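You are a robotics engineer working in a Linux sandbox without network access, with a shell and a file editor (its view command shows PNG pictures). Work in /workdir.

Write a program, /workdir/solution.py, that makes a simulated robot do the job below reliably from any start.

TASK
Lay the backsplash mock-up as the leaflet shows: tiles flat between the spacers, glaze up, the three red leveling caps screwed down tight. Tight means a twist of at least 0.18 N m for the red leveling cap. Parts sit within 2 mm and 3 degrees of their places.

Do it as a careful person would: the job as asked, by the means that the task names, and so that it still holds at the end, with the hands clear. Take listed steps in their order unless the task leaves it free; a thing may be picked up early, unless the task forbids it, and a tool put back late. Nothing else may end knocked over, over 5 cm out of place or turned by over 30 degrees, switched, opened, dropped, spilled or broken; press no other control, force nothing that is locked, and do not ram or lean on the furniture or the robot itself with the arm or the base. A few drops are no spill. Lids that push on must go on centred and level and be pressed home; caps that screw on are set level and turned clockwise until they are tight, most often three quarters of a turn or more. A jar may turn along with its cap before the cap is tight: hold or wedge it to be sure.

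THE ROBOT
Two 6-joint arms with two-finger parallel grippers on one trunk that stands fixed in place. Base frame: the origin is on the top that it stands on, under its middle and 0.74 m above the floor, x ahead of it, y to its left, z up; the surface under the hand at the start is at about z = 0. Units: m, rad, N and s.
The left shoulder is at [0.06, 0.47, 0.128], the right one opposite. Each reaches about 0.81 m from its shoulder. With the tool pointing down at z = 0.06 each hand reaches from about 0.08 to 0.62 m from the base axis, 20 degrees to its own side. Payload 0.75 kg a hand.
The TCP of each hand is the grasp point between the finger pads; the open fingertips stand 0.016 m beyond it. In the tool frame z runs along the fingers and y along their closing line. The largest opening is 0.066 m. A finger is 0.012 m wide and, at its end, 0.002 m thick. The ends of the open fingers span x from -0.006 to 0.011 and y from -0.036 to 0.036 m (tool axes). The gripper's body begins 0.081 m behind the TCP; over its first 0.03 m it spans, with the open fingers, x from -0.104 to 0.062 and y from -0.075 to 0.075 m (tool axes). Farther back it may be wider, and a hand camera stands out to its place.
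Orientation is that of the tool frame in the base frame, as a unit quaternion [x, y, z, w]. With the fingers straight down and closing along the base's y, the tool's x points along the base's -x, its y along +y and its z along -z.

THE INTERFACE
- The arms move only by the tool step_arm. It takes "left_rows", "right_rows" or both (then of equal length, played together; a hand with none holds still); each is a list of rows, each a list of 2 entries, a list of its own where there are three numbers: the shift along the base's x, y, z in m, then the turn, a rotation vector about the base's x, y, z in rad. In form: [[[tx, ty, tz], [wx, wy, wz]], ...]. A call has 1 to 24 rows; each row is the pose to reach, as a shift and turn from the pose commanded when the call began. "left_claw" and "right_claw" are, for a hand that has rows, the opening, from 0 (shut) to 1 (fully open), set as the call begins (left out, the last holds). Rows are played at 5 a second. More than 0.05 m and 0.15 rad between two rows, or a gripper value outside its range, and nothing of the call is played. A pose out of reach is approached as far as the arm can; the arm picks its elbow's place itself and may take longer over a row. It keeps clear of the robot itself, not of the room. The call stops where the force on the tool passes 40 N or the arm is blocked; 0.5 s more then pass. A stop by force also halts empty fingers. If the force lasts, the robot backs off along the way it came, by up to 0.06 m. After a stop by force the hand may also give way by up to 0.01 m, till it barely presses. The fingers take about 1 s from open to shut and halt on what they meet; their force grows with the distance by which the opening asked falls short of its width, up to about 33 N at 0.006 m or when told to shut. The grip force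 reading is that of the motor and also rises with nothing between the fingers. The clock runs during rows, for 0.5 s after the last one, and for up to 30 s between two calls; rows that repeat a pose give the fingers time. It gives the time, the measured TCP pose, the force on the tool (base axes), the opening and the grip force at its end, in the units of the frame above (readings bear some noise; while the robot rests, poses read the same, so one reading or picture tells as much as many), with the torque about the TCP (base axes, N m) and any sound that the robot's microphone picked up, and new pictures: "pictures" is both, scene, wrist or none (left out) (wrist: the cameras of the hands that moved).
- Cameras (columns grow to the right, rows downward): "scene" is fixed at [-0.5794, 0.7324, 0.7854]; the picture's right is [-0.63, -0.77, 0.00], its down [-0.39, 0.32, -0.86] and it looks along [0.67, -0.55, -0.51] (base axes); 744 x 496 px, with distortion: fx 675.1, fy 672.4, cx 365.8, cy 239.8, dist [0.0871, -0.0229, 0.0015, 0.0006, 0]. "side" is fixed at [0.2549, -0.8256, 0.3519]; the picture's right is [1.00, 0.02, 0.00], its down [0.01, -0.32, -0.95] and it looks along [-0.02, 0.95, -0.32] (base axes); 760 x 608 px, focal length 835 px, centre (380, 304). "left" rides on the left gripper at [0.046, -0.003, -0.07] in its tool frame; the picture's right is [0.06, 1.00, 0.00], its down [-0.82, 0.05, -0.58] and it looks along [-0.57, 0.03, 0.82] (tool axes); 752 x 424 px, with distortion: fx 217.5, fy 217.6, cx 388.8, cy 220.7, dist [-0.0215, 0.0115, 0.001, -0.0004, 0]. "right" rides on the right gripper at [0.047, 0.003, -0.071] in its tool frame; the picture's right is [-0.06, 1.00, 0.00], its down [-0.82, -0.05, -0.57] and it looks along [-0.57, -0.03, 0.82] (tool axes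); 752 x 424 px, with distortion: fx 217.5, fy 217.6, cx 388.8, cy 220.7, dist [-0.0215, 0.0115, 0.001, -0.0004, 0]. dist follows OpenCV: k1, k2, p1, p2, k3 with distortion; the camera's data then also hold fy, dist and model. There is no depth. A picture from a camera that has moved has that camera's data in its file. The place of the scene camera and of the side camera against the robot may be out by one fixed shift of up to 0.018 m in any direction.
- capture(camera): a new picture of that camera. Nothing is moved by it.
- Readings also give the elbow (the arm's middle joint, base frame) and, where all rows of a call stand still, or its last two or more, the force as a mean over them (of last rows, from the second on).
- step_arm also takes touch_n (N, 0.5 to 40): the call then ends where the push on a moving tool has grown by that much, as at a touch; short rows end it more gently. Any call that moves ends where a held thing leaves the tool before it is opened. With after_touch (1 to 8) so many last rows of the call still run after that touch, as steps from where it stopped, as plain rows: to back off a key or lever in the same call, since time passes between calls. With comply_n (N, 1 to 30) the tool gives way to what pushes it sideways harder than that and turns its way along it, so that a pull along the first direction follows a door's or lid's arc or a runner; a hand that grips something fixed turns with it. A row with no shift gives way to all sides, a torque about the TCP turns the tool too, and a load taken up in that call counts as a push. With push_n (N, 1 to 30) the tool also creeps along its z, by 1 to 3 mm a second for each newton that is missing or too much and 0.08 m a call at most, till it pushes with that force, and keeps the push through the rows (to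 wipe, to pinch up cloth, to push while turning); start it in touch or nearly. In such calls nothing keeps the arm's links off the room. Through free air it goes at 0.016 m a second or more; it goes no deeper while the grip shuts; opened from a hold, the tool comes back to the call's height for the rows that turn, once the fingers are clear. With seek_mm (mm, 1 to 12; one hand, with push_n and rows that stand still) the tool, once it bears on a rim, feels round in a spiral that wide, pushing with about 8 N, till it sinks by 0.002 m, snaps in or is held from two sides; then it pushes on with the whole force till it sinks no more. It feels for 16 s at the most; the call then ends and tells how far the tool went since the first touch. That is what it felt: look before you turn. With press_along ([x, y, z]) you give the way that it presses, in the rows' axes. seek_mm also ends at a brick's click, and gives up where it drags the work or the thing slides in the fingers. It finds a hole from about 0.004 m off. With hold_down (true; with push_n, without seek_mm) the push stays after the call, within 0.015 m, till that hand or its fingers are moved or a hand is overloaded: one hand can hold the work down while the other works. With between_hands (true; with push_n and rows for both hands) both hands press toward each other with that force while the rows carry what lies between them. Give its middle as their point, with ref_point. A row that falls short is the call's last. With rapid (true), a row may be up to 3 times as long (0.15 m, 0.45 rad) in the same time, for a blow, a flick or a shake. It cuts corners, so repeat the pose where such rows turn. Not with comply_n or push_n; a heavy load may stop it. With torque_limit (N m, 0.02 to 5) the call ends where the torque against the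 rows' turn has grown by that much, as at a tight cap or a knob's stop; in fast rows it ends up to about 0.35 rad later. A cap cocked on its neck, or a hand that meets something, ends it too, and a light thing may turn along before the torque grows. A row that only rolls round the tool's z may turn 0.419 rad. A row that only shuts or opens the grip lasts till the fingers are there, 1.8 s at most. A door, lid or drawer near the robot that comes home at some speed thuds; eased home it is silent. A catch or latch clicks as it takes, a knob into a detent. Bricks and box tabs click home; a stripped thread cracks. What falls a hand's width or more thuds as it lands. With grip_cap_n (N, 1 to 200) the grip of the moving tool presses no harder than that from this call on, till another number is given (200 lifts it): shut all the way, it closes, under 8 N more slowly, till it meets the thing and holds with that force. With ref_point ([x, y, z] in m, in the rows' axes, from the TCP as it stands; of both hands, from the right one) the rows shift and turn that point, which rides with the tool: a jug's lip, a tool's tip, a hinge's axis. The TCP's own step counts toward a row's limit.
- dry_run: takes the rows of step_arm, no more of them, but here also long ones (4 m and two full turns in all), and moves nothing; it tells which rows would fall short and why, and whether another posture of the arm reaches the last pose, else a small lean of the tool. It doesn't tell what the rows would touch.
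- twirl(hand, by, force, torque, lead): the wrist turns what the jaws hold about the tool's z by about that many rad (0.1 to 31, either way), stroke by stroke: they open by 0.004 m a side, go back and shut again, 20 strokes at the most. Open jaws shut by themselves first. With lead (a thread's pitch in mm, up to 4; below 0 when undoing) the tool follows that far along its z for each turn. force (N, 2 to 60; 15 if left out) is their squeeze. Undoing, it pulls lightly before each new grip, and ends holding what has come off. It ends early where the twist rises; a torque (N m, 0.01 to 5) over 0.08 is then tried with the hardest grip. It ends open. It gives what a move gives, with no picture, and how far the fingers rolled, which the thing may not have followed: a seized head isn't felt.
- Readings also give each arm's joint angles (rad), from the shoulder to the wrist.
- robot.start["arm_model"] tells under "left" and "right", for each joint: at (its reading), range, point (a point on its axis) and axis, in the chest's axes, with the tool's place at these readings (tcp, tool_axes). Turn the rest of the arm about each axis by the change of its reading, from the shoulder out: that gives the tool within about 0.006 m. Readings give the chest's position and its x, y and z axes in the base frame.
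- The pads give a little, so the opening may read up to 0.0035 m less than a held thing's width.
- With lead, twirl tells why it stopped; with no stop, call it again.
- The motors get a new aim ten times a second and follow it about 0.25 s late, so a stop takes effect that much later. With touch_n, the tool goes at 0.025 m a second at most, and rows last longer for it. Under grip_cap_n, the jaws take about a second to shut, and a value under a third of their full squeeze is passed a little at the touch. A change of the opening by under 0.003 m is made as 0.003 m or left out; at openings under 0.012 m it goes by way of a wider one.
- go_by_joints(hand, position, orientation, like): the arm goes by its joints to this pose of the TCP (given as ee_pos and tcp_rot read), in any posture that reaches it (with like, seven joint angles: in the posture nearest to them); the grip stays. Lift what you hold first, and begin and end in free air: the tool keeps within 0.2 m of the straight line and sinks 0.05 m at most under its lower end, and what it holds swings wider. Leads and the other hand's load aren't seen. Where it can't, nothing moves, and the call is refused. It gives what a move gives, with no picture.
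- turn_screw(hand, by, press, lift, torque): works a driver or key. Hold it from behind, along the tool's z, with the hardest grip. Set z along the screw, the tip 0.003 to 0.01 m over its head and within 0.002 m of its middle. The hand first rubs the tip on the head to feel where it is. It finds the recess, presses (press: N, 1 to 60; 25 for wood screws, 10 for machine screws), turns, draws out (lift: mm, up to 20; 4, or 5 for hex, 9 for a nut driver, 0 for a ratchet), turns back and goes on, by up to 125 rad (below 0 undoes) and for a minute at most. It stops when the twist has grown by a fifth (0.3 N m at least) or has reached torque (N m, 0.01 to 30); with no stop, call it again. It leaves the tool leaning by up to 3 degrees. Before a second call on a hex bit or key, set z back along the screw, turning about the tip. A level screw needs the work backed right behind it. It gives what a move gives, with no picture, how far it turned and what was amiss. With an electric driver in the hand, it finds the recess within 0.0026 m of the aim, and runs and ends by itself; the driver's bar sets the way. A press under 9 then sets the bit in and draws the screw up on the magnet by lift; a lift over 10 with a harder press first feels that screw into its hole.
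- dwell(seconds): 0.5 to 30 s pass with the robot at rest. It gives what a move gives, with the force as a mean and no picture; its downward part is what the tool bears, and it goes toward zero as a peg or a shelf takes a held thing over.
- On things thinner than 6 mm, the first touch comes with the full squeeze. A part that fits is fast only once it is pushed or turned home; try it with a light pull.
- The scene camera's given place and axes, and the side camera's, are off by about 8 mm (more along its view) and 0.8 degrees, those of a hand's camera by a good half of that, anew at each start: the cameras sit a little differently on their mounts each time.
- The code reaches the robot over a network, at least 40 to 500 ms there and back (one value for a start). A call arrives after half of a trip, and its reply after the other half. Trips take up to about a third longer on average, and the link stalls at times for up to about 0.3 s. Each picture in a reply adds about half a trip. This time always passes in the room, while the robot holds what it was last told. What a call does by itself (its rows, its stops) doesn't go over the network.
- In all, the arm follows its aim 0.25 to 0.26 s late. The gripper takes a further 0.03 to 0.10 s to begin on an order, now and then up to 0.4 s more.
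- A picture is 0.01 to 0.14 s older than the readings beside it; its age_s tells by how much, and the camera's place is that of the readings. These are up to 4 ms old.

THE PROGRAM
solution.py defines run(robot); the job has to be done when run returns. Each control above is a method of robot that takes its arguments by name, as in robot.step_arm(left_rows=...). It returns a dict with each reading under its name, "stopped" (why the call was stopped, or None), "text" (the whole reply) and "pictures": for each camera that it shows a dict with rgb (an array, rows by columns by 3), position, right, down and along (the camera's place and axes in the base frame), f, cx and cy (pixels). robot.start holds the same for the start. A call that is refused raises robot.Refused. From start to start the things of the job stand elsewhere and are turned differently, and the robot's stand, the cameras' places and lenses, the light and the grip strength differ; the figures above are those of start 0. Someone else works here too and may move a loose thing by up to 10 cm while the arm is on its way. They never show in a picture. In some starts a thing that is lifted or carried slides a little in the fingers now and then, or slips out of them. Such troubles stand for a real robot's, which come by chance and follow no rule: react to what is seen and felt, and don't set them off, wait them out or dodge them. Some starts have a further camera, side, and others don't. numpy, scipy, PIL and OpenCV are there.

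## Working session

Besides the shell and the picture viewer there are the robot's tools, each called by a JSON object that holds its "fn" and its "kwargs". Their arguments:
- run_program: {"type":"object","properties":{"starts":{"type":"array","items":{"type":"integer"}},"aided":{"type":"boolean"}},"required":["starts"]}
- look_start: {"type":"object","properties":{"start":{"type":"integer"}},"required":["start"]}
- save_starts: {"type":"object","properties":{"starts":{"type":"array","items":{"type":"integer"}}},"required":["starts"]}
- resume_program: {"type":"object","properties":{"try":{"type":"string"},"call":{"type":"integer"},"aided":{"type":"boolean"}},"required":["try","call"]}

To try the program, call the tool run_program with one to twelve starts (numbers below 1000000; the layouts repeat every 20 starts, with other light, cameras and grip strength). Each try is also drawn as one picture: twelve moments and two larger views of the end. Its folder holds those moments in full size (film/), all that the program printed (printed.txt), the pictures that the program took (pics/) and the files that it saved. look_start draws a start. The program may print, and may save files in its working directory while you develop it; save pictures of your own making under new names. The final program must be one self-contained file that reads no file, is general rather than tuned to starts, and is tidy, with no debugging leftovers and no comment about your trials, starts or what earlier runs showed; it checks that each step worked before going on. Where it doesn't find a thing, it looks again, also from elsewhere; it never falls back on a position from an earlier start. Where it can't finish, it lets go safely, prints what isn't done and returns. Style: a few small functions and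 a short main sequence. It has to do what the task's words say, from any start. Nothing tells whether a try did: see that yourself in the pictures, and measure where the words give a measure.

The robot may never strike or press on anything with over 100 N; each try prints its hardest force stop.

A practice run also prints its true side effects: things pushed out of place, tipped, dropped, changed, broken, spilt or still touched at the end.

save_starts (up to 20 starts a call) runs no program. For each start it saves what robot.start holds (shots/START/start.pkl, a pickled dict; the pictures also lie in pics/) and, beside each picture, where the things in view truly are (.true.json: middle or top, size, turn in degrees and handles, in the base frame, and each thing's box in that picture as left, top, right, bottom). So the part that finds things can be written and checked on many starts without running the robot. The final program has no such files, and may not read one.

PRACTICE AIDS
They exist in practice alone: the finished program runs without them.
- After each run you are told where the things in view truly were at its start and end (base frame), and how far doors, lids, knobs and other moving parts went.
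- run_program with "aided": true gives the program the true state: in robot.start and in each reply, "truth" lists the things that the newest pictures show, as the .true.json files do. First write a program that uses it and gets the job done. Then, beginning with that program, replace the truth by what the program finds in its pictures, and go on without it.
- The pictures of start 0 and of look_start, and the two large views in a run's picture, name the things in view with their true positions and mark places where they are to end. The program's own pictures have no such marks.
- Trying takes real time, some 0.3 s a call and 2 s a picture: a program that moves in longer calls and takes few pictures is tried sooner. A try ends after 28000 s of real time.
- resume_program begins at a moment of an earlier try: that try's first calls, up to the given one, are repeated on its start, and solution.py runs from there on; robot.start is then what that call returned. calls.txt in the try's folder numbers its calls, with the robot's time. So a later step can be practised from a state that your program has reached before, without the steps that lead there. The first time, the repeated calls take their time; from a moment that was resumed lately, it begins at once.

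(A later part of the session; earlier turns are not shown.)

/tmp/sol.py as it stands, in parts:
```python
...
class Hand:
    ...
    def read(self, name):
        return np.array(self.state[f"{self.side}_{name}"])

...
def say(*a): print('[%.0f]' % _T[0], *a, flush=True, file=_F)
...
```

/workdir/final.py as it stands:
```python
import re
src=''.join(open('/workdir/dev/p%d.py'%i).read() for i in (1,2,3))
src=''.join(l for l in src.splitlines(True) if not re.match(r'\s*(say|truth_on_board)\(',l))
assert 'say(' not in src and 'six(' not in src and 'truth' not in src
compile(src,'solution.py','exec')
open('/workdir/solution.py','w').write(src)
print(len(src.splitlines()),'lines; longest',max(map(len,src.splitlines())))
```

{"fn": "run_program", "kwargs": {"starts": [124,125,126,127,128,129,130,131,132,133,134,135]}}

```text
start 124: the program ran to its end; ended at 1202 s after 633 calls; force stops 0; side effects: none; picture: runs/046_start124/film.png
truly, at the start (base frame, m): tile backer board middle [0.31, 0.003, 0.032], turned -89.0 degrees; white field tile middle [0.274, 0.369, 0.021], turned -88.0 degrees; white field tile middle [0.277, 0.237, 0.021], turned -88.0 degrees; white field tile middle [0.359, 0.239, 0.021], turned -88.0 degrees; white field tile middle [0.437, 0.373, 0.021], turned -88.0 degrees; green accent tile middle [0.355, 0.371, 0.021], turned -88.0 degrees; green half tile middle [0.4, -0.236, 0.021], turned -113.0 degrees; green half tile middle [0.38, -0.323, 0.021], turned -90.0 degrees; red leveling cap middle [0.277, -0.212, 0.026], turned -153.0 degrees; red leveling cap middle [0.302, -0.292, 0.026], turned -47.0 degrees; red leveling cap middle [0.295, -0.352, 0.026], turned -90.0 degrees; small tile carrier middle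 [0.34, -0.28, 0.008], turned -90.0 degrees; black accent tile middle [0.441, 0.241, 0.021], turned -88.0 degrees; tile leaflet middle [0.601, 0.049, 0.133], turned -91.0 degrees; wide tile carrier middle [0.357, 0.305, 0.008], turned -88.0 degrees; orange crew t-shirt middle [0.557, -0.418, 0.044], its own corners (two of the hem, then the upper outer ends) [[0.463, -0.425, 0.003], [0.567, -0.399, 0.002], [0.476, -0.546, 0.012], [0.488, -0.358, 0.001]], the middle of its top edge [0.667, -0.449, 0.005], 12% lying open
truly, at the end (base frame, m): tile backer board middle [0.309, 0.0, 0.032], turned -90.0 degrees; white field tile middle [0.262, -0.05, 0.035], turned -90.0 degrees; white field tile middle [0.364, -0.05, 0.035], turned -90.0 degrees; white field tile middle [0.365, 0.051, 0.035], turned -90.0 degrees; white field tile middle [0.263, 0.051, 0.035], turned -90.0 degrees; green accent tile middle [0.314, 0.001, 0.035], turned -90.0 degrees; green half tile middle [0.314, 0.077, 0.035], turned 90.0 degrees; green half tile middle [0.314, -0.076, 0.035], turned 179.0 degrees; red leveling cap middle [0.288, 0.052, 0.056], turned -15.0 degrees; red leveling cap middle [0.339, 0.0, 0.056], turned 90.0 degrees; red leveling cap middle [0.288, -0.05, 0.056], turned 85.0 degrees; wide tile carrier middle [0.359, 0.305, 0.008], turned -89.0 degrees; small tile carrier middle [0.338, -0.278, 0.008], turned -92.0 degrees; black accent tile middle [0.442, 0.241, 0.021], turned -89.0 degrees; orange crew t-shirt middle [0.557, -0.418, 0.044], its own corners (two of the hem, then the upper outer ends) [[0.463, -0.425, 0.003], [0.567, -0.399, 0.002], [0.476, -0.546, 0.012], [0.488, -0.358, 0.001]], the middle of its top edge [0.667, -0.449, 0.005], 12% lying open;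 tile leaflet middle [0.601, 0.049, 0.133], turned -91.0 degrees

start 125: the program ran to its end; ended at 871 s after 536 calls; force stops 0; side effects: none; picture: runs/046_start125/film.png
truly, at the start (base frame, m): tile backer board middle [0.295, -0.005, 0.032], turned 169.0 degrees; white field tile middle [0.276, 0.366, 0.021], turned -90.0 degrees; white field tile middle [0.276, 0.234, 0.021], turned -90.0 degrees; white field tile middle [0.358, 0.234, 0.021], turned -90.0 degrees; white field tile middle [0.44, 0.367, 0.021], turned -90.0 degrees; green accent tile middle [0.358, 0.366, 0.021], turned -90.0 degrees; green half tile middle [0.352, -0.262, 0.021], turned -80.0 degrees; green half tile middle [0.376, -0.335, 0.021], turned -151.0 degrees; red leveling cap middle [0.263, -0.249, 0.026], turned -80.0 degrees; red leveling cap middle [0.286, -0.302, 0.026], turned 159.0 degrees; red leveling cap middle [0.289, -0.39, 0.026], turned -80.0 degrees; small tile carrier middle [0.32, -0.312, 0.008], turned -80.0 degrees; black accent tile middle [0.44, 0.235, 0.021], turned -90.0 degrees; tile leaflet middle [0.601, 0.023, 0.133], turned -88.0 degrees; wide tile carrier middle [0.358, 0.3, 0.008], turned -90.0 degrees; orange crew t-shirt middle [0.557, -0.418, 0.044], its own corners (two of the hem, then the upper outer ends) [[0.463, -0.425, 0.003], [0.567, -0.399, 0.002], [0.476, -0.546, 0.012], [0.488, -0.358, 0.001]], the middle of its top edge [0.667, -0.449, 0.005], 12% lying open
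truly, at the end (base frame, m): tile backer board middle [0.295, -0.008, 0.032], turned 168.0 degrees; white field tile middle [0.355, 0.027, 0.035], turned -12.0 degrees; white field tile middle [0.334, -0.073, 0.035], turned -12.0 degrees; white field tile middle [0.234, -0.052, 0.035], turned -12.0 degrees; white field tile middle [0.255, 0.048, 0.035], turned 168.0 degrees; green accent tile middle [0.294, -0.013, 0.035], turned -12.0 degrees; green half tile middle [0.369, -0.029, 0.035], turned -102.0 degrees; green half tile middle [0.22, 0.003, 0.035], turned 168.0 degrees; red leveling cap middle [0.349, 0.002, 0.056], turned 58.0 degrees; red leveling cap middle [0.25, 0.023, 0.056], turned -24.0 degrees; red leveling cap middle [0.289, -0.038, 0.056], turned 91.0 degrees; wide tile carrier middle [0.358, 0.3, 0.008], turned -90.0 degrees; small tile carrier middle [0.32, -0.312, 0.008], turned -80.0 degrees; black accent tile middle [0.441, 0.235, 0.021], turned -90.0 degrees; orange crew t-shirt middle [0.557, -0.418, 0.044], its own corners (two of the hem, then the upper outer ends) [[0.463, -0.425, 0.003], [0.567, -0.399, 0.002], [0.476, -0.546, 0.012], [0.488, -0.358, 0.001]], the middle of its top edge [0.667, -0.449, 0.005], 12% lying open; tile leaflet middle [0.601, 0.023, 0.133], turned -88.0 degrees

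start 126: the program ran to its end; ended at 1089 s after 661 calls; force stops 0; side effects: none; picture: runs/046_start126/film.png
truly, at the start (base frame, m): tile backer board middle [0.324, -0.01, 0.032], turned -91.0 degrees; white field tile middle [0.268, 0.366, 0.021], turned -90.0 degrees; white field tile middle [0.268, 0.234, 0.021], turned -90.0 degrees; white field tile middle [0.35, 0.234, 0.021], turned -90.0 degrees; white field tile middle [0.432, 0.366, 0.021], turned -90.0 degrees; green accent tile middle [0.35, 0.366, 0.021], turned -90.0 degrees; green half tile middle [0.368, -0.25, 0.021], turned -85.0 degrees; green half tile middle [0.376, -0.336, 0.021], turned -85.0 degrees; red leveling cap middle [0.288, -0.218, 0.026], turned -75.0 degrees; red leveling cap middle [0.287, -0.301, 0.026], turned -85.0 degrees; red leveling cap middle [0.283, -0.391, 0.026], turned -138.0 degrees; black accent tile middle [0.432, 0.234, 0.021], turned -90.0 degrees; small tile carrier middle [0.332, -0.297, 0.008], turned -85.0 degrees; tile leaflet middle [0.593, 0.007, 0.133], turned -88.0 degrees; wide tile carrier middle [0.35, 0.3, 0.008], turned -90.0 degrees; orange crew t-shirt middle [0.557, -0.418, 0.044], its own corners (two of the hem, then the upper outer ends) [[0.463, -0.425, 0.003], [0.567, -0.399, 0.002], [0.476, -0.546, 0.012], [0.488, -0.358, 0.001]], the middle of its top edge [0.667, -0.449, 0.005], 12% lying open
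truly, at the end (base frame, m): tile backer board middle [0.324, -0.01, 0.032], turned -91.0 degrees; white field tile middle [0.279, 0.042, 0.035], turned -91.0 degrees; white field tile middle [0.378, -0.062, 0.035], turned -91.0 degrees; white field tile middle [0.381, 0.039, 0.035], turned -91.0 degrees; white field tile middle [0.277, -0.06, 0.035], turned -91.0 degrees; green accent tile middle [0.329, -0.01, 0.035], turned -91.0 degrees; green half tile middle [0.331, 0.066, 0.035], turned 178.0 degrees; green half tile middle [0.327, -0.087, 0.035], turned 179.0 degrees; red leveling cap middle [0.305, 0.041, 0.056], turned 99.0 degrees; red leveling cap middle [0.354, -0.011, 0.056], turned 91.0 degrees; red leveling cap middle [0.302, -0.061, 0.056], turned 35.0 degrees; wide tile carrier middle [0.35, 0.3, 0.008], turned -90.0 degrees; small tile carrier middle [0.332, -0.297, 0.008], turned -85.0 degrees; black accent tile middle [0.432, 0.234, 0.021], turned -90.0 degrees; orange crew t-shirt middle [0.557, -0.418, 0.044], its own corners (two of the hem, then the upper outer ends) [[0.463, -0.425, 0.003], [0.567, -0.399, 0.002], [0.476, -0.546, 0.012], [0.488, -0.358, 0.001]], the middle of its top edge [0.667, -0.449, 0.005], 12% lying open; tile leaflet middle [0.593, 0.007, 0.133], turned -88.0 degrees

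start 127: the program ran to its end; ended at 943 s after 570 calls; force stops 0; side effects: none; picture: runs/046_start127/film.png
truly, at the start (base frame, m): tile backer board middle [0.298, -0.008, 0.032], turned 173.0 degrees; white field tile middle [0.271, 0.366, 0.021], turned -93.0 degrees; white field tile middle [0.264, 0.234, 0.021], turned -93.0 degrees; white field tile middle [0.346, 0.23, 0.021], turned -93.0 degrees; white field tile middle [0.435, 0.358, 0.021], turned -93.0 degrees; green accent tile middle [0.353, 0.362, 0.021], turned -93.0 degrees; green half tile middle [0.384, -0.225, 0.021], turned -81.0 degrees; green half tile middle [0.397, -0.31, 0.021], turned -81.0 degrees; red leveling cap middle [0.296, -0.21, 0.026], turned -81.0 degrees; red leveling cap middle [0.317, -0.265, 0.026], turned 4.0 degrees; red leveling cap middle [0.318, -0.352, 0.026], turned -81.0 degrees; small tile carrier middle [0.351, -0.274, 0.008], turned -81.0 degrees; black accent tile middle [0.428, 0.226, 0.021], turned -93.0 degrees; wide tile carrier middle [0.349, 0.296, 0.008], turned -93.0 degrees; tile leaflet middle [0.596, -0.025, 0.133], turned -88.0 degrees; orange crew t-shirt middle [0.557, -0.417, 0.044], its own corners (two of the hem, then the upper outer ends) [[0.463, -0.425, 0.003], [0.567, -0.399, 0.002], [0.476, -0.546, 0.012], [0.488, -0.358, 0.001]], the middle of its top edge [0.667, -0.449, 0.005], 12% lying open
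truly, at the end (base frame, m): tile backer board middle [0.296, -0.012, 0.032], turned 172.0 degrees; white field tile middle [0.252, 0.041, 0.035], turned -8.0 degrees; white field tile middle [0.239, -0.061, 0.035], turned -8.0 degrees; white field tile middle [0.34, -0.075, 0.035], turned -8.0 degrees; white field tile middle [0.353, 0.027, 0.035], turned -8.0 degrees; green accent tile middle [0.296, -0.017, 0.035], turned -8.0 degrees; green half tile middle [0.371, -0.027, 0.035], turned -98.0 degrees; green half tile middle [0.22, -0.007, 0.035], turned -98.0 degrees; red leveling cap middle [0.35, 0.002, 0.056], turned 63.0 degrees; red leveling cap middle [0.248, 0.015, 0.056], turned -171.0 degrees; red leveling cap middle [0.292, -0.042, 0.056], turned 96.0 degrees; wide tile carrier middle [0.353, 0.295, 0.008], turned -94.0 degrees; small tile carrier middle [0.351, -0.274, 0.008], turned -81.0 degrees; black accent tile middle [0.43, 0.224, 0.021], turned -94.0 degrees; orange crew t-shirt middle [0.557, -0.417, 0.044], its own corners (two of the hem, then the upper outer ends) [[0.463, -0.425, 0.003], [0.567, -0.399, 0.002], [0.476, -0.546, 0.012], [0.488, -0.358, 0.001]], the middle of its top edge [0.667, -0.449, 0.005], 12% lying open; tile leaflet middle [0.596, -0.025, 0.133], turned -88.0 degrees

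start 128: the program ran to its end; ended at 1233 s after 705 calls; force stops 0; side effects: none; picture: runs/046_start128/film.png
truly, at the start (base frame, m): tile backer board middle [0.311, 0.004, 0.032], turned -168.0 degrees; white field tile middle [0.27, 0.364, 0.021], turned -87.0 degrees; white field tile middle [0.277, 0.232, 0.021], turned -87.0 degrees; white field tile middle [0.359, 0.237, 0.021], turned -87.0 degrees; white field tile middle [0.433, 0.374, 0.021], turned -87.0 degrees; green accent tile middle [0.351, 0.369, 0.021], turned -87.0 degrees; green half tile middle [0.379, -0.231, 0.021], turned -105.0 degrees; green half tile middle [0.376, -0.321, 0.021], turned -81.0 degrees; red leveling cap middle [0.274, -0.22, 0.026], turned -81.0 degrees; red leveling cap middle [0.285, -0.292, 0.026], turned -81.0 degrees; red leveling cap middle [0.297, -0.363, 0.026], turned -81.0 degrees; small tile carrier middle [0.33, -0.285, 0.008], turned -81.0 degrees; black accent tile middle [0.441, 0.242, 0.021], turned -87.0 degrees; wide tile carrier middle [0.355, 0.303, 0.008], turned -87.0 degrees; tile leaflet middle [0.605, -0.016, 0.133], turned -88.0 degrees; orange crew t-shirt middle [0.557, -0.418, 0.044], its own corners (two of the hem, then the upper outer ends) [[0.463, -0.425, 0.003], [0.567, -0.399, 0.002], [0.476, -0.546, 0.012], [0.488, -0.358, 0.001]], the middle of its top edge [0.667, -0.449, 0.005], 12% lying open
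truly, at the end (base frame, m): tile backer board middle [0.308, 0.002, 0.032], turned -169.0 degrees; white field tile middle [0.349, 0.056, 0.035], turned 12.0 degrees; white field tile middle [0.369, -0.044, 0.035], turned 11.0 degrees; white field tile middle [0.269, -0.064, 0.035], turned 11.0 degrees; white field tile middle [0.249, 0.037, 0.035], turned -169.0 degrees; green accent tile middle [0.309, -0.004, 0.035], turned 11.0 degrees; green half tile middle [0.234, -0.019, 0.035], turned -169.0 degrees; green half tile middle [0.383, 0.011, 0.035], turned 102.0 degrees; red leveling cap middle [0.354, 0.032, 0.056], turned 116.0 degrees; red leveling cap middle [0.254, 0.012, 0.056], turned 88.0 degrees; red leveling cap middle [0.314, -0.028, 0.056], turned 96.0 degrees; wide tile carrier middle [0.355, 0.303, 0.008], turned -87.0 degrees; small tile carrier middle [0.33, -0.285, 0.008], turned -81.0 degrees; black accent tile middle [0.441, 0.242, 0.021], turned -87.0 degrees; orange crew t-shirt middle [0.557, -0.418, 0.044], its own corners (two of the hem, then the upper outer ends) [[0.463, -0.425, 0.003], [0.567, -0.399, 0.002], [0.476, -0.546, 0.012], [0.488, -0.358, 0.001]], the middle of its top edge [0.667, -0.449, 0.005], 12% lying open; tile leaflet middle [0.605, -0.016, 0.133], turned -88.0 degrees

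start 129: the program ran to its end; ended at 1326 s after 803 calls; force stops 0; side effects: none; picture: runs/046_start129/film.png
truly, at the start (base frame, m): tile backer board middle [0.325, 0.018, 0.032], turned -90.0 degrees; white field tile middle [0.282, 0.373, 0.021], turned -92.0 degrees; white field tile middle [0.276, 0.241, 0.021], turned -92.0 degrees; white field tile middle [0.358, 0.238, 0.021], turned -92.0 degrees; white field tile middle [0.446, 0.366, 0.021], turned -92.0 degrees; green accent tile middle [0.364, 0.37, 0.021], turned -92.0 degrees; green half tile middle [0.396, -0.229, 0.021], turned 136.0 degrees; green half tile middle [0.385, -0.33, 0.021], turned -88.0 degrees; red leveling cap middle [0.31, -0.208, 0.026], turned -86.0 degrees; red leveling cap middle [0.3, -0.271, 0.026], turned -113.0 degrees; red leveling cap middle [0.301, -0.362, 0.026], turned -88.0 degrees; black accent tile middle [0.44, 0.234, 0.021], turned -92.0 degrees; small tile carrier middle [0.344, -0.288, 0.008], turned -88.0 degrees; wide tile carrier middle [0.361, 0.304, 0.008], turned -92.0 degrees; tile leaflet middle [0.623, 0.041, 0.133], turned -90.0 degrees; orange crew t-shirt middle [0.557, -0.418, 0.044], its own corners (two of the hem, then the upper outer ends) [[0.463, -0.425, 0.003], [0.567, -0.399, 0.002], [0.476, -0.546, 0.012], [0.488, -0.358, 0.001]], the middle of its top edge [0.667, -0.449, 0.005], 12% lying open
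truly, at the end (base frame, m): tile backer board middle [0.324, 0.019, 0.032], turned -90.0 degrees; white field tile middle [0.278, 0.07, 0.035], turned -90.0 degrees; white field tile middle [0.38, 0.07, 0.035], turned -90.0 degrees; white field tile middle [0.379, -0.032, 0.035], turned -90.0 degrees; white field tile middle [0.277, -0.031, 0.035], turned -91.0 degrees; green accent tile middle [0.329, 0.019, 0.035], turned -90.0 degrees; green half tile middle [0.329, 0.096, 0.035], turned 0.0 degrees; green half tile middle [0.329, -0.057, 0.035], turned 180.0 degrees; red leveling cap middle [0.303, 0.07, 0.056], turned 178.0 degrees; red leveling cap middle [0.354, 0.019, 0.056], turned 98.0 degrees; red leveling cap middle [0.303, -0.032, 0.056], turned 87.0 degrees; wide tile carrier middle [0.361, 0.304, 0.008], turned -92.0 degrees; small tile carrier middle [0.344, -0.288, 0.008], turned -88.0 degrees; black accent tile middle [0.44, 0.234, 0.021], turned -92.0 degrees; orange crew t-shirt middle [0.557, -0.418, 0.044], its own corners (two of the hem, then the upper outer ends) [[0.463, -0.425, 0.003], [0.567, -0.399, 0.002], [0.476, -0.546, 0.012], [0.488, -0.358, 0.001]], the middle of its top edge [0.667, -0.449, 0.005], 12% lying open; tile leaflet middle [0.623, 0.041, 0.133], turned -90.0 degrees

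start 130: the program ran to its end; ended at 1171 s after 683 calls; force stops 0; side effects: none; picture: runs/046_start130/film.png
truly, at the start (base frame, m): tile backer board middle [0.334, 0.006, 0.032], turned 2.0 degrees; white field tile middle [0.268, 0.366, 0.021], turned -90.0 degrees; white field tile middle [0.268, 0.234, 0.021], turned -90.0 degrees; white field tile middle [0.35, 0.234, 0.021], turned -90.0 degrees; white field tile middle [0.432, 0.366, 0.021], turned -90.0 degrees; green accent tile middle [0.35, 0.366, 0.021], turned -90.0 degrees; green half tile middle [0.392, -0.232, 0.021], turned 15.0 degrees; green half tile middle [0.391, -0.307, 0.021], turned -81.0 degrees; red leveling cap middle [0.29, -0.206, 0.026], turned -81.0 degrees; red leveling cap middle [0.301, -0.277, 0.026], turned -81.0 degrees; red leveling cap middle [0.311, -0.348, 0.026], turned -81.0 degrees; small tile carrier middle [0.345, -0.271, 0.008], turned -81.0 degrees; black accent tile middle [0.432, 0.234, 0.021], turned -90.0 degrees; wide tile carrier middle [0.35, 0.3, 0.008], turned -90.0 degrees; tile leaflet middle [0.619, -0.003, 0.133], turned -89.0 degrees; orange crew t-shirt middle [0.557, -0.418, 0.044], its own corners (two of the hem, then the upper outer ends) [[0.463, -0.425, 0.003], [0.567, -0.399, 0.002], [0.476, -0.546, 0.012], [0.488, -0.358, 0.001]], the middle of its top edge [0.667, -0.449, 0.005], 12% lying open
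truly, at the end (base frame, m): tile backer board middle [0.332, 0.008, 0.032], turned 3.0 degrees; white field tile middle [0.283, -0.041, 0.035], turned 3.0 degrees; white field tile middle [0.38, 0.066, 0.035], turned 3.0 degrees; white field tile middle [0.278, 0.061, 0.035], turned 3.0 degrees; white field tile middle [0.385, -0.036, 0.035], turned 3.0 degrees; green accent tile middle [0.331, 0.012, 0.035], turned 3.0 degrees; green half tile middle [0.408, 0.017, 0.035], turned -178.0 degrees; green half tile middle [0.255, 0.009, 0.035], turned -87.0 degrees; red leveling cap middle [0.33, 0.038, 0.056], turned 67.0 degrees; red leveling cap middle [0.384, -0.01, 0.056], turned 84.0 degrees; red leveling cap middle [0.282, -0.016, 0.056], turned -137.0 degrees; wide tile carrier middle [0.351, 0.3, 0.008], turned -90.0 degrees; small tile carrier middle [0.351, -0.266, 0.008], turned -84.0 degrees; black accent tile middle [0.433, 0.234, 0.021], turned -90.0 degrees; orange crew t-shirt middle [0.557, -0.418, 0.044], its own corners (two of the hem, then the upper outer ends) [[0.463, -0.425, 0.003], [0.567, -0.399, 0.002], [0.476, -0.546, 0.012], [0.488, -0.358, 0.001]], the middle of its top edge [0.667, -0.449, 0.005], 12% lying open

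start 131: the program ran to its end; ended at 1141 s after 731 calls; force stops 0; side effects: none; picture: runs/046_start131/film.png
truly, at the start (base frame, m): tile backer board middle [0.292, 0.017, 0.032], turned -92.0 degrees; white field tile middle [0.268, 0.366, 0.021], turned -90.0 degrees; white field tile middle [0.268, 0.234, 0.021], turned -90.0 degrees; white field tile middle [0.35, 0.234, 0.021], turned -90.0 degrees; white field tile middle [0.432, 0.366, 0.021], turned -90.0 degrees; green accent tile middle [0.35, 0.366, 0.021], turned -90.0 degrees; green half tile middle [0.382, -0.267, 0.021], turned 82.0 degrees; green half tile middle [0.377, -0.334, 0.021], turned -91.0 degrees; red leveling cap middle [0.295, -0.218, 0.026], turned -91.0 degrees; red leveling cap middle [0.293, -0.29, 0.026], turned -91.0 degrees; red leveling cap middle [0.292, -0.362, 0.026], turned -91.0 degrees; small tile carrier middle [0.338, -0.291, 0.008], turned -91.0 degrees; black accent tile middle [0.432, 0.234, 0.021], turned -90.0 degrees; wide tile carrier middle [0.35, 0.3, 0.008], turned -90.0 degrees; tile leaflet middle [0.594, -0.005, 0.133], turned -94.0 degrees; orange crew t-shirt middle [0.557, -0.418, 0.044], its own corners (two of the hem, then the upper outer ends) [[0.463, -0.425, 0.003], [0.567, -0.399, 0.002], [0.476, -0.546, 0.012], [0.488, -0.358, 0.001]], the middle of its top edge [0.667, -0.449, 0.005], 12% lying open
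truly, at the end (base frame, m): tile backer board middle [0.291, 0.018, 0.032], turned -92.0 degrees; white field tile middle [0.247, 0.07, 0.035], turned -92.0 degrees; white field tile middle [0.349, 0.067, 0.035], turned -92.0 degrees; white field tile middle [0.345, -0.035, 0.035], turned -92.0 degrees; white field tile middle [0.244, -0.031, 0.035], turned -92.0 degrees; green accent tile middle [0.296, 0.018, 0.035], turned -92.0 degrees; green half tile middle [0.299, 0.094, 0.035], turned -2.0 degrees; green half tile middle [0.293, -0.059, 0.035], turned 177.0 degrees; red leveling cap middle [0.273, 0.07, 0.056], turned 76.0 degrees; red leveling cap middle [0.322, 0.017, 0.056], turned 111.0 degrees; red leveling cap middle [0.269, -0.032, 0.056], turned 91.0 degrees; wide tile carrier middle [0.346, 0.3, 0.008], turned -89.0 degrees; small tile carrier middle [0.338, -0.291, 0.008], turned -91.0 degrees; black accent tile middle [0.429, 0.235, 0.021], turned -89.0 degrees; orange crew t-shirt middle [0.557, -0.418, 0.044], its own corners (two of the hem, then the upper outer ends) [[0.463, -0.425, 0.003], [0.567, -0.399, 0.002], [0.476, -0.546, 0.012], [0.488, -0.358, 0.001]], the middle of its top edge [0.667, -0.449, 0.005], 12% lying open

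start 132: the program ran to its end; ended at 1072 s after 645 calls; force stops 0; side effects: none; picture: runs/046_start132/film.png
truly, at the start (base frame, m): tile backer board middle [0.331, -0.009, 0.032], turned 173.0 degrees; white field tile middle [0.267, 0.36, 0.021], turned -88.0 degrees; white field tile middle [0.271, 0.228, 0.021], turned -88.0 degrees; white field tile middle [0.353, 0.231, 0.021], turned -88.0 degrees; white field tile middle [0.431, 0.365, 0.021], turned -88.0 degrees; green accent tile middle [0.349, 0.363, 0.021], turned -88.0 degrees; green half tile middle [0.368, -0.237, 0.021], turned -88.0 degrees; green half tile middle [0.371, -0.323, 0.021], turned -88.0 degrees; red leveling cap middle [0.283, -0.21, 0.026], turned -88.0 degrees; red leveling cap middle [0.285, -0.282, 0.026], turned -88.0 degrees; red leveling cap middle [0.286, -0.354, 0.026], turned -88.0 degrees; black accent tile middle [0.435, 0.233, 0.021], turned -88.0 degrees; tile leaflet middle [0.606, 0.02, 0.133], turned -91.0 degrees; wide tile carrier middle [0.351, 0.297, 0.008], turned -88.0 degrees; small tile carrier middle [0.33, -0.281, 0.008], turned -88.0 degrees; orange crew t-shirt middle [0.557, -0.418, 0.044], its own corners (two of the hem, then the upper outer ends) [[0.463, -0.425, 0.003], [0.567, -0.399, 0.002], [0.476, -0.546, 0.012], [0.488, -0.358, 0.001]], the middle of its top edge [0.667, -0.449, 0.005], 12% lying open
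truly, at the end (base frame, m): tile backer board middle [0.33, -0.011, 0.032], turned 173.0 degrees; white field tile middle [0.385, 0.029, 0.035], turned -7.0 degrees; white field tile middle [0.374, -0.072, 0.035], turned -7.0 degrees; white field tile middle [0.272, -0.06, 0.035], turned -7.0 degrees; white field tile middle [0.285, 0.041, 0.035], turned 173.0 degrees; green accent tile middle [0.329, -0.016, 0.035], turned -7.0 degrees; green half tile middle [0.405, -0.025, 0.035], turned 84.0 degrees; green half tile middle [0.253, -0.007, 0.035], turned -98.0 degrees; red leveling cap middle [0.383, 0.003, 0.056], turned 116.0 degrees; red leveling cap middle [0.281, 0.015, 0.056], turned 84.0 degrees; red leveling cap middle [0.326, -0.041, 0.056], turned 84.0 degrees; wide tile carrier middle [0.351, 0.297, 0.008], turned -88.0 degrees; small tile carrier middle [0.33, -0.281, 0.008], turned -88.0 degrees; black accent tile middle [0.435, 0.233, 0.021], turned -88.0 degrees; orange crew t-shirt middle [0.557, -0.418, 0.044], its own corners (two of the hem, then the upper outer ends) [[0.463, -0.425, 0.003], [0.567, -0.399, 0.002], [0.476, -0.546, 0.012], [0.488, -0.358, 0.001]], the middle of its top edge [0.667, -0.449, 0.005], 12% lying open; tile leaflet middle [0.606, 0.02, 0.133], turned -91.0 degrees

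start 133: the program ran to its end; ended at 1131 s after 730 calls; force stops 0; side effects: none; picture: runs/046_start133/film.png
truly, at the start (base frame, m): tile backer board middle [0.304, 0.023, 0.032], turned 177.0 degrees; white field tile middle [0.268, 0.366, 0.021], turned -90.0 degrees; white field tile middle [0.268, 0.234, 0.021], turned -90.0 degrees; white field tile middle [0.35, 0.234, 0.021], turned -90.0 degrees; white field tile middle [0.432, 0.366, 0.021], turned -90.0 degrees; green accent tile middle [0.35, 0.366, 0.021], turned -90.0 degrees; green half tile middle [0.39, -0.228, 0.021], turned 85.0 degrees; green half tile middle [0.395, -0.328, 0.021], turned -94.0 degrees; red leveling cap middle [0.318, -0.207, 0.026], turned -94.0 degrees; red leveling cap middle [0.313, -0.279, 0.026], turned -94.0 degrees; red leveling cap middle [0.309, -0.37, 0.026], turned 166.0 degrees; black accent tile middle [0.432, 0.234, 0.021], turned -90.0 degrees; wide tile carrier middle [0.35, 0.3, 0.008], turned -90.0 degrees; tile leaflet middle [0.607, -0.004, 0.133], turned -85.0 degrees; small tile carrier middle [0.358, -0.282, 0.008], turned -94.0 degrees; orange crew t-shirt middle [0.557, -0.418, 0.044], its own corners (two of the hem, then the upper outer ends) [[0.463, -0.425, 0.003], [0.567, -0.399, 0.002], [0.476, -0.546, 0.012], [0.488, -0.358, 0.001]], the middle of its top edge [0.667, -0.449, 0.005], 12% lying open
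truly, at the end (base frame, m): tile backer board middle [0.302, 0.024, 0.032], turned 177.0 degrees; white field tile middle [0.254, 0.072, 0.035], turned -3.0 degrees; white field tile middle [0.35, -0.035, 0.035], turned 177.0 degrees; white field tile middle [0.248, -0.03, 0.035], turned -3.0 degrees; white field tile middle [0.356, 0.067, 0.035], turned -3.0 degrees; green accent tile middle [0.302, 0.018, 0.035], turned -4.0 degrees; green half tile middle [0.378, 0.014, 0.035], turned -93.0 degrees; green half tile middle [0.226, 0.023, 0.035], turned 176.0 degrees; red leveling cap middle [0.354, 0.041, 0.056], turned 85.0 degrees; red leveling cap middle [0.252, 0.047, 0.056], turned 74.0 degrees; red leveling cap middle [0.3, -0.007, 0.056], turned -11.0 degrees; wide tile carrier middle [0.347, 0.298, 0.008], turned -89.0 degrees; small tile carrier middle [0.358, -0.282, 0.008], turned -94.0 degrees; black accent tile middle [0.43, 0.234, 0.021], turned -89.0 degrees; orange crew t-shirt middle [0.557, -0.418, 0.044], its own corners (two of the hem, then the upper outer ends) [[0.463, -0.425, 0.003], [0.567, -0.399, 0.002], [0.476, -0.546, 0.012], [0.488, -0.358, 0.001]], the middle of its top edge [0.667, -0.449, 0.005], 12% lying open

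start 134: the program ran to its end; ended at 1297 s after 704 calls; force stops 0; side effects: none; picture: runs/046_start134/film.png
truly, at the start (base frame, m): tile backer board middle [0.324, 0.034, 0.032], turned 3.0 degrees; white field tile middle [0.265, 0.426, 0.021], turned -98.0 degrees; white field tile middle [0.246, 0.296, 0.021], turned -98.0 degrees; white field tile middle [0.327, 0.284, 0.021], turned -98.0 degrees; white field tile middle [0.427, 0.403, 0.021], turned -98.0 degrees; green accent tile middle [0.346, 0.414, 0.021], turned -98.0 degrees; green half tile middle [0.383, -0.178, 0.021], turned -86.0 degrees; green half tile middle [0.388, -0.263, 0.021], turned -86.0 degrees; red leveling cap middle [0.296, -0.154, 0.026], turned -86.0 degrees; red leveling cap middle [0.294, -0.233, 0.026], turned -69.0 degrees; red leveling cap middle [0.305, -0.298, 0.026], turned -86.0 degrees; small tile carrier middle [0.346, -0.223, 0.008], turned -86.0 degrees; black accent tile middle [0.408, 0.272, 0.021], turned -98.0 degrees; wide tile carrier middle [0.336, 0.349, 0.008], turned -98.0 degrees; tile leaflet middle [0.601, 0.099, 0.133], turned -94.0 degrees; orange crew t-shirt middle [0.557, -0.368, 0.044], its own corners (two of the hem, then the upper outer ends) [[0.463, -0.375, 0.003], [0.567, -0.349, 0.002], [0.476, -0.496, 0.012], [0.488, -0.308, 0.001]], the middle of its top edge [0.667, -0.399, 0.005], 12% lying open
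truly, at the end (base frame, m): tile backer board middle [0.322, 0.037, 0.032], turned 4.0 degrees; white field tile middle [0.275, -0.012, 0.035], turned 4.0 degrees; white field tile middle [0.268, 0.089, 0.035], turned 4.0 degrees; white field tile middle [0.37, 0.096, 0.035], turned 4.0 degrees; white field tile middle [0.376, -0.006, 0.035], turned 4.0 degrees; green accent tile middle [0.322, 0.042, 0.035], turned 3.0 degrees; green half tile middle [0.246, 0.037, 0.035], turned -86.0 degrees; green half tile middle [0.398, 0.047, 0.035], turned 94.0 degrees; red leveling cap middle [0.32, 0.067, 0.056], turned 26.0 degrees; red leveling cap middle [0.375, 0.02, 0.056], turned 82.0 degrees; red leveling cap middle [0.273, 0.013, 0.056], turned 93.0 degrees; wide tile carrier middle [0.335, 0.349, 0.008], turned -98.0 degrees; black accent tile middle [0.407, 0.273, 0.021], turned -98.0 degrees; small tile carrier middle [0.346, -0.223, 0.008], turned -86.0 degrees; orange crew t-shirt middle [0.557, -0.368, 0.044], its own corners (two of the hem, then the upper outer ends) [[0.463, -0.375, 0.003], [0.567, -0.349, 0.002], [0.476, -0.496, 0.012], [0.488, -0.308, 0.001]], the middle of its top edge [0.667, -0.399, 0.005], 12% lying open; tile leaflet middle [0.601, 0.099, 0.133], turned -94.0 degrees

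start 135: the program ran to its end; ended at 1295 s after 745 calls; force stops 0; side effects: none; picture: runs/046_start135/film.png
truly, at the start (base frame, m): tile backer board middle [0.335, 0.005, 0.032], turned -93.0 degrees; white field tile middle [0.268, 0.366, 0.021], turned -90.0 degrees; white field tile middle [0.268, 0.234, 0.021], turned -90.0 degrees; white field tile middle [0.35, 0.234, 0.021], turned -90.0 degrees; white field tile middle [0.432, 0.366, 0.021], turned -90.0 degrees; green accent tile middle [0.35, 0.366, 0.021], turned -90.0 degrees; green half tile middle [0.381, -0.25, 0.021], turned -94.0 degrees; green half tile middle [0.382, -0.33, 0.021], turned -5.0 degrees; red leveling cap middle [0.298, -0.215, 0.026], turned -94.0 degrees; red leveling cap middle [0.293, -0.287, 0.026], turned -94.0 degrees; red leveling cap middle [0.288, -0.359, 0.026], turned -94.0 degrees; black accent tile middle [0.432, 0.234, 0.021], turned -90.0 degrees; small tile carrier middle [0.338, -0.29, 0.008], turned -94.0 degrees; wide tile carrier middle [0.35, 0.3, 0.008], turned -90.0 degrees; tile leaflet middle [0.592, -0.041, 0.133], turned -93.0 degrees; orange crew t-shirt middle [0.557, -0.418, 0.044], its own corners (two of the hem, then the upper outer ends) [[0.463, -0.425, 0.003], [0.567, -0.399, 0.002], [0.476, -0.546, 0.012], [0.488, -0.358, 0.001]], the middle of its top edge [0.667, -0.449, 0.005], 12% lying open
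truly, at the end (base frame, m): tile backer board middle [0.334, 0.007, 0.032], turned -93.0 degrees; white field tile middle [0.29, 0.06, 0.035], turned -93.0 degrees; white field tile middle [0.392, 0.055, 0.035], turned -93.0 degrees; white field tile middle [0.387, -0.047, 0.035], turned -93.0 degrees; white field tile middle [0.285, -0.042, 0.035], turned -93.0 degrees; green accent tile middle [0.339, 0.006, 0.035], turned -93.0 degrees; green half tile middle [0.343, 0.083, 0.035], turned 177.0 degrees; green half tile middle [0.335, -0.07, 0.035], turned -93.0 degrees; red leveling cap middle [0.316, 0.059, 0.056], turned 53.0 degrees; red leveling cap middle [0.364, 0.005, 0.056], turned 76.0 degrees; red leveling cap middle [0.311, -0.043, 0.056], turned 71.0 degrees; wide tile carrier middle [0.35, 0.3, 0.008], turned -90.0 degrees; small tile carrier middle [0.344, -0.289, 0.008], turned -93.0 degrees; black accent tile middle [0.432, 0.234, 0.021], turned -90.0 degrees; orange crew t-shirt middle [0.557, -0.418, 0.044], its own corners (two of the hem, then the upper outer ends) [[0.463, -0.425, 0.003], [0.567, -0.399, 0.002], [0.476, -0.546, 0.012], [0.488, -0.358, 0.001]], the middle of its top edge [0.667, -0.449, 0.005], 12% lying open; tile leaflet middle [0.592, -0.041, 0.133], turned -93.0 degrees
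```

```bash
cd /workdir; for r in runs/046_*; do echo "== $r $(cat $r/printed.txt | head -2)"; grep "TROUBLE\|STOP\|SOUND\|felt" $r/say.txt | grep -v "STOP.*torque" | cut -c1-150; echo -n "   final twists: "; python - $r <<'E'
import sys,re
L=open(sys.argv[1]+'/say.txt').read().split('=====')
print([max([float(x) for x in re.findall(r'\] twist ([-\d.]+)',s)] or [0]) for s in L if s.startswith(' leveling')])
E
done
```

```text
== runs/046_start124 
   final twists: [0.36, 0.36, 0.35]
== runs/046_start125 
   final twists: [0.49, 0.37, 0.44]
== runs/046_start126 
   final twists: [0.37, 0.43, 0.34]
== runs/046_start127 
   final twists: [0.47, 0.33, 0.47]
== runs/046_start128 
   final twists: [0.36, 0.34, 0.33]
== runs/046_start129 
[188] STOP left stopped in row 6 (left hand): the held thing left the tool; the commanded pose is now the measured one
[188] TROUBLE the white tile does not come up with the hand
[265] STOP left stopped in row 6 (left hand): the held thing left the tool; the commanded pose is now the measured one
[265] TROUBLE the white tile does not come up with the hand
   final twists: [0.44, 0.34, 0.4]
== runs/046_start130 
   final twists: [0.46, 0.36, 0.5]
== runs/046_start131 
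[40] STOP left stopped in row 3 (left hand): the held thing left the tool; the commanded pose is now the measured one
[41] TROUBLE the white tile is not in the fingers
   final twists: [0.33, 0.36, 0.34]
== runs/046_start132 
   final twists: [0.37, 0.42, 0.43]
== runs/046_start133 
   final twists: [0.34, 0.4, 0.33]
== runs/046_start134 
   final twists: [0.35, 0.4, 0.36]
== runs/046_start135 
[249] STOP left stopped in row 3 (left hand): the held thing left the tool; the commanded pose is now the measured one
[250] TROUBLE the green accent tile is not in the fingers
   final twists: [0.33, 0.34, 0.34]
```

View /workdir/runs/046_start134/film.png

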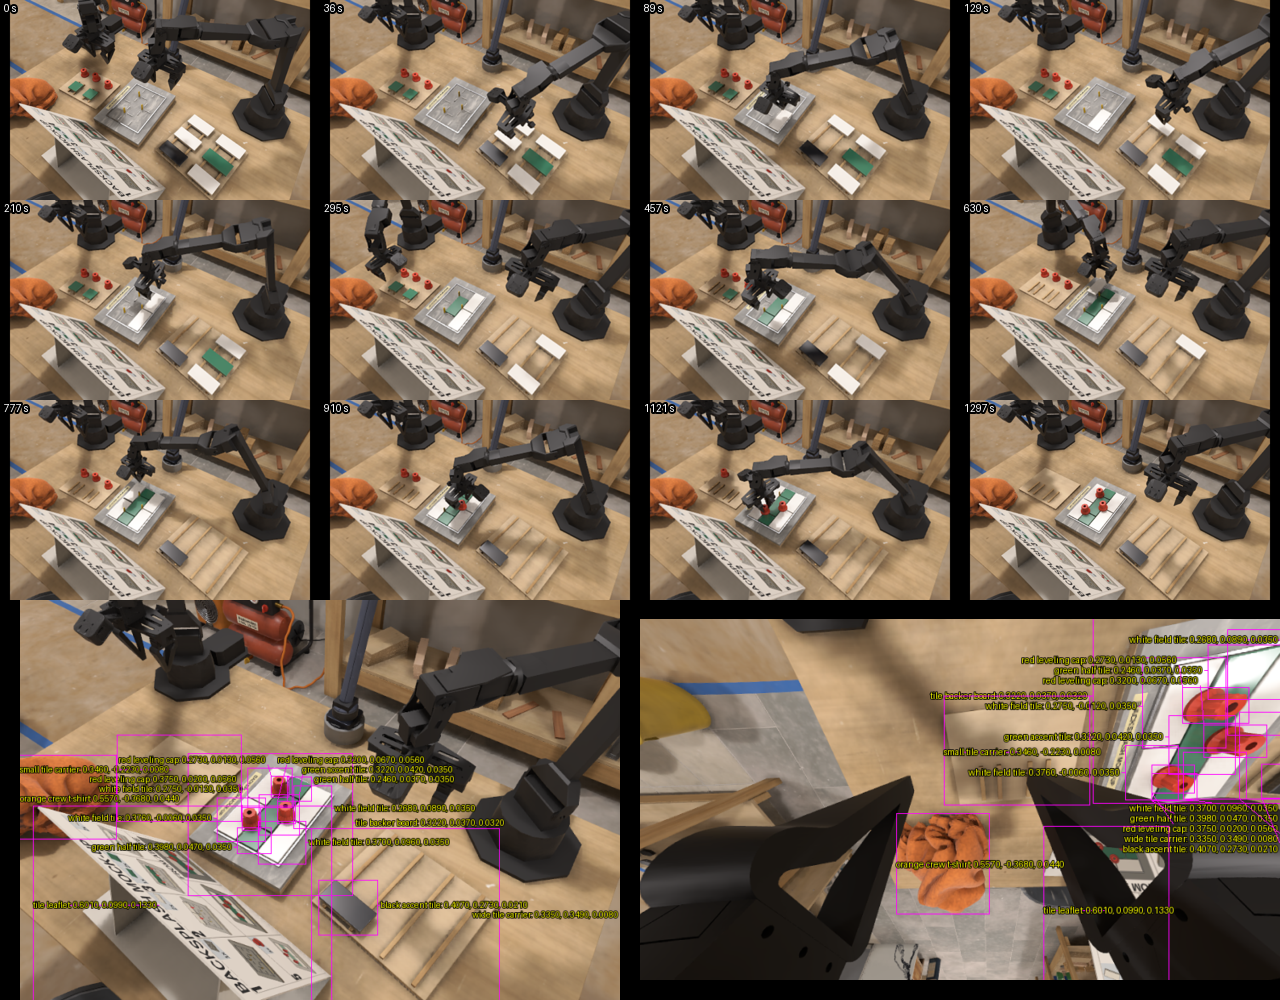

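```bash
cd /workdir && python final.py && cp solution.py final_046.py && for i in 1 2 3; do cp dev/p$i.py dev/p${i}_046.py; done; python -m pyflakes solution.py 2>&1 | head; grep -n "open(\|pickle\|truth\|say(\|print(\|import " solution.py; python - <<'E'
import ast
t=ast.parse(open('/workdir/solution.py').read())
fs=[(n.end_lineno-n.lineno+1,n.name) for n in ast.walk(t) if isinstance(n,ast.FunctionDef)]
print(len(fs),sorted(fs)[-8:])
src=open('/workdir/solution.py').read()
import re
for _,n in fs:
    if len(re.findall(r'\b'+n+r'\b',src))<2: print('unused',n)
for n in t.body:
    if isinstance(n,ast.Assign):
        for x in ast.walk(n.targets[0]):
            if isinstance(x,ast.Name) and len(re.findall(r'\b'+x.id+r'\b',src))<2: print('unused const',x.id)
E
ls runs/046_start134; grep -rl "truly" runs/046_start134 | head
```

```text
1411 lines; longest 120
python3.13: No module named pyflakes
7:import contextlib
8:import itertools
9:from collections import namedtuple
11:import cv2
12:import numpy as np
13:from numpy.linalg import inv, norm
14:from scipy.spatial.transform import Rotation
1407:        print("Not done:", ", ".join(kind.name for kind, _ in PARTS[len(laid):]), "-", trouble)
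132 [(18, 'search_board'), (19, 'play'), (20, 'search_tiles'), (21, 'fit'), (21, 'pick'), (21, 'push_home'), (23, 'find_parts'), (28, 'screw_down')]
unused run
calls.txt
dbg
film
film.png
log.pkl
moves.pkl
moves.txt
pics
printed.txt
say.txt
snap.pkl
solution.py
```

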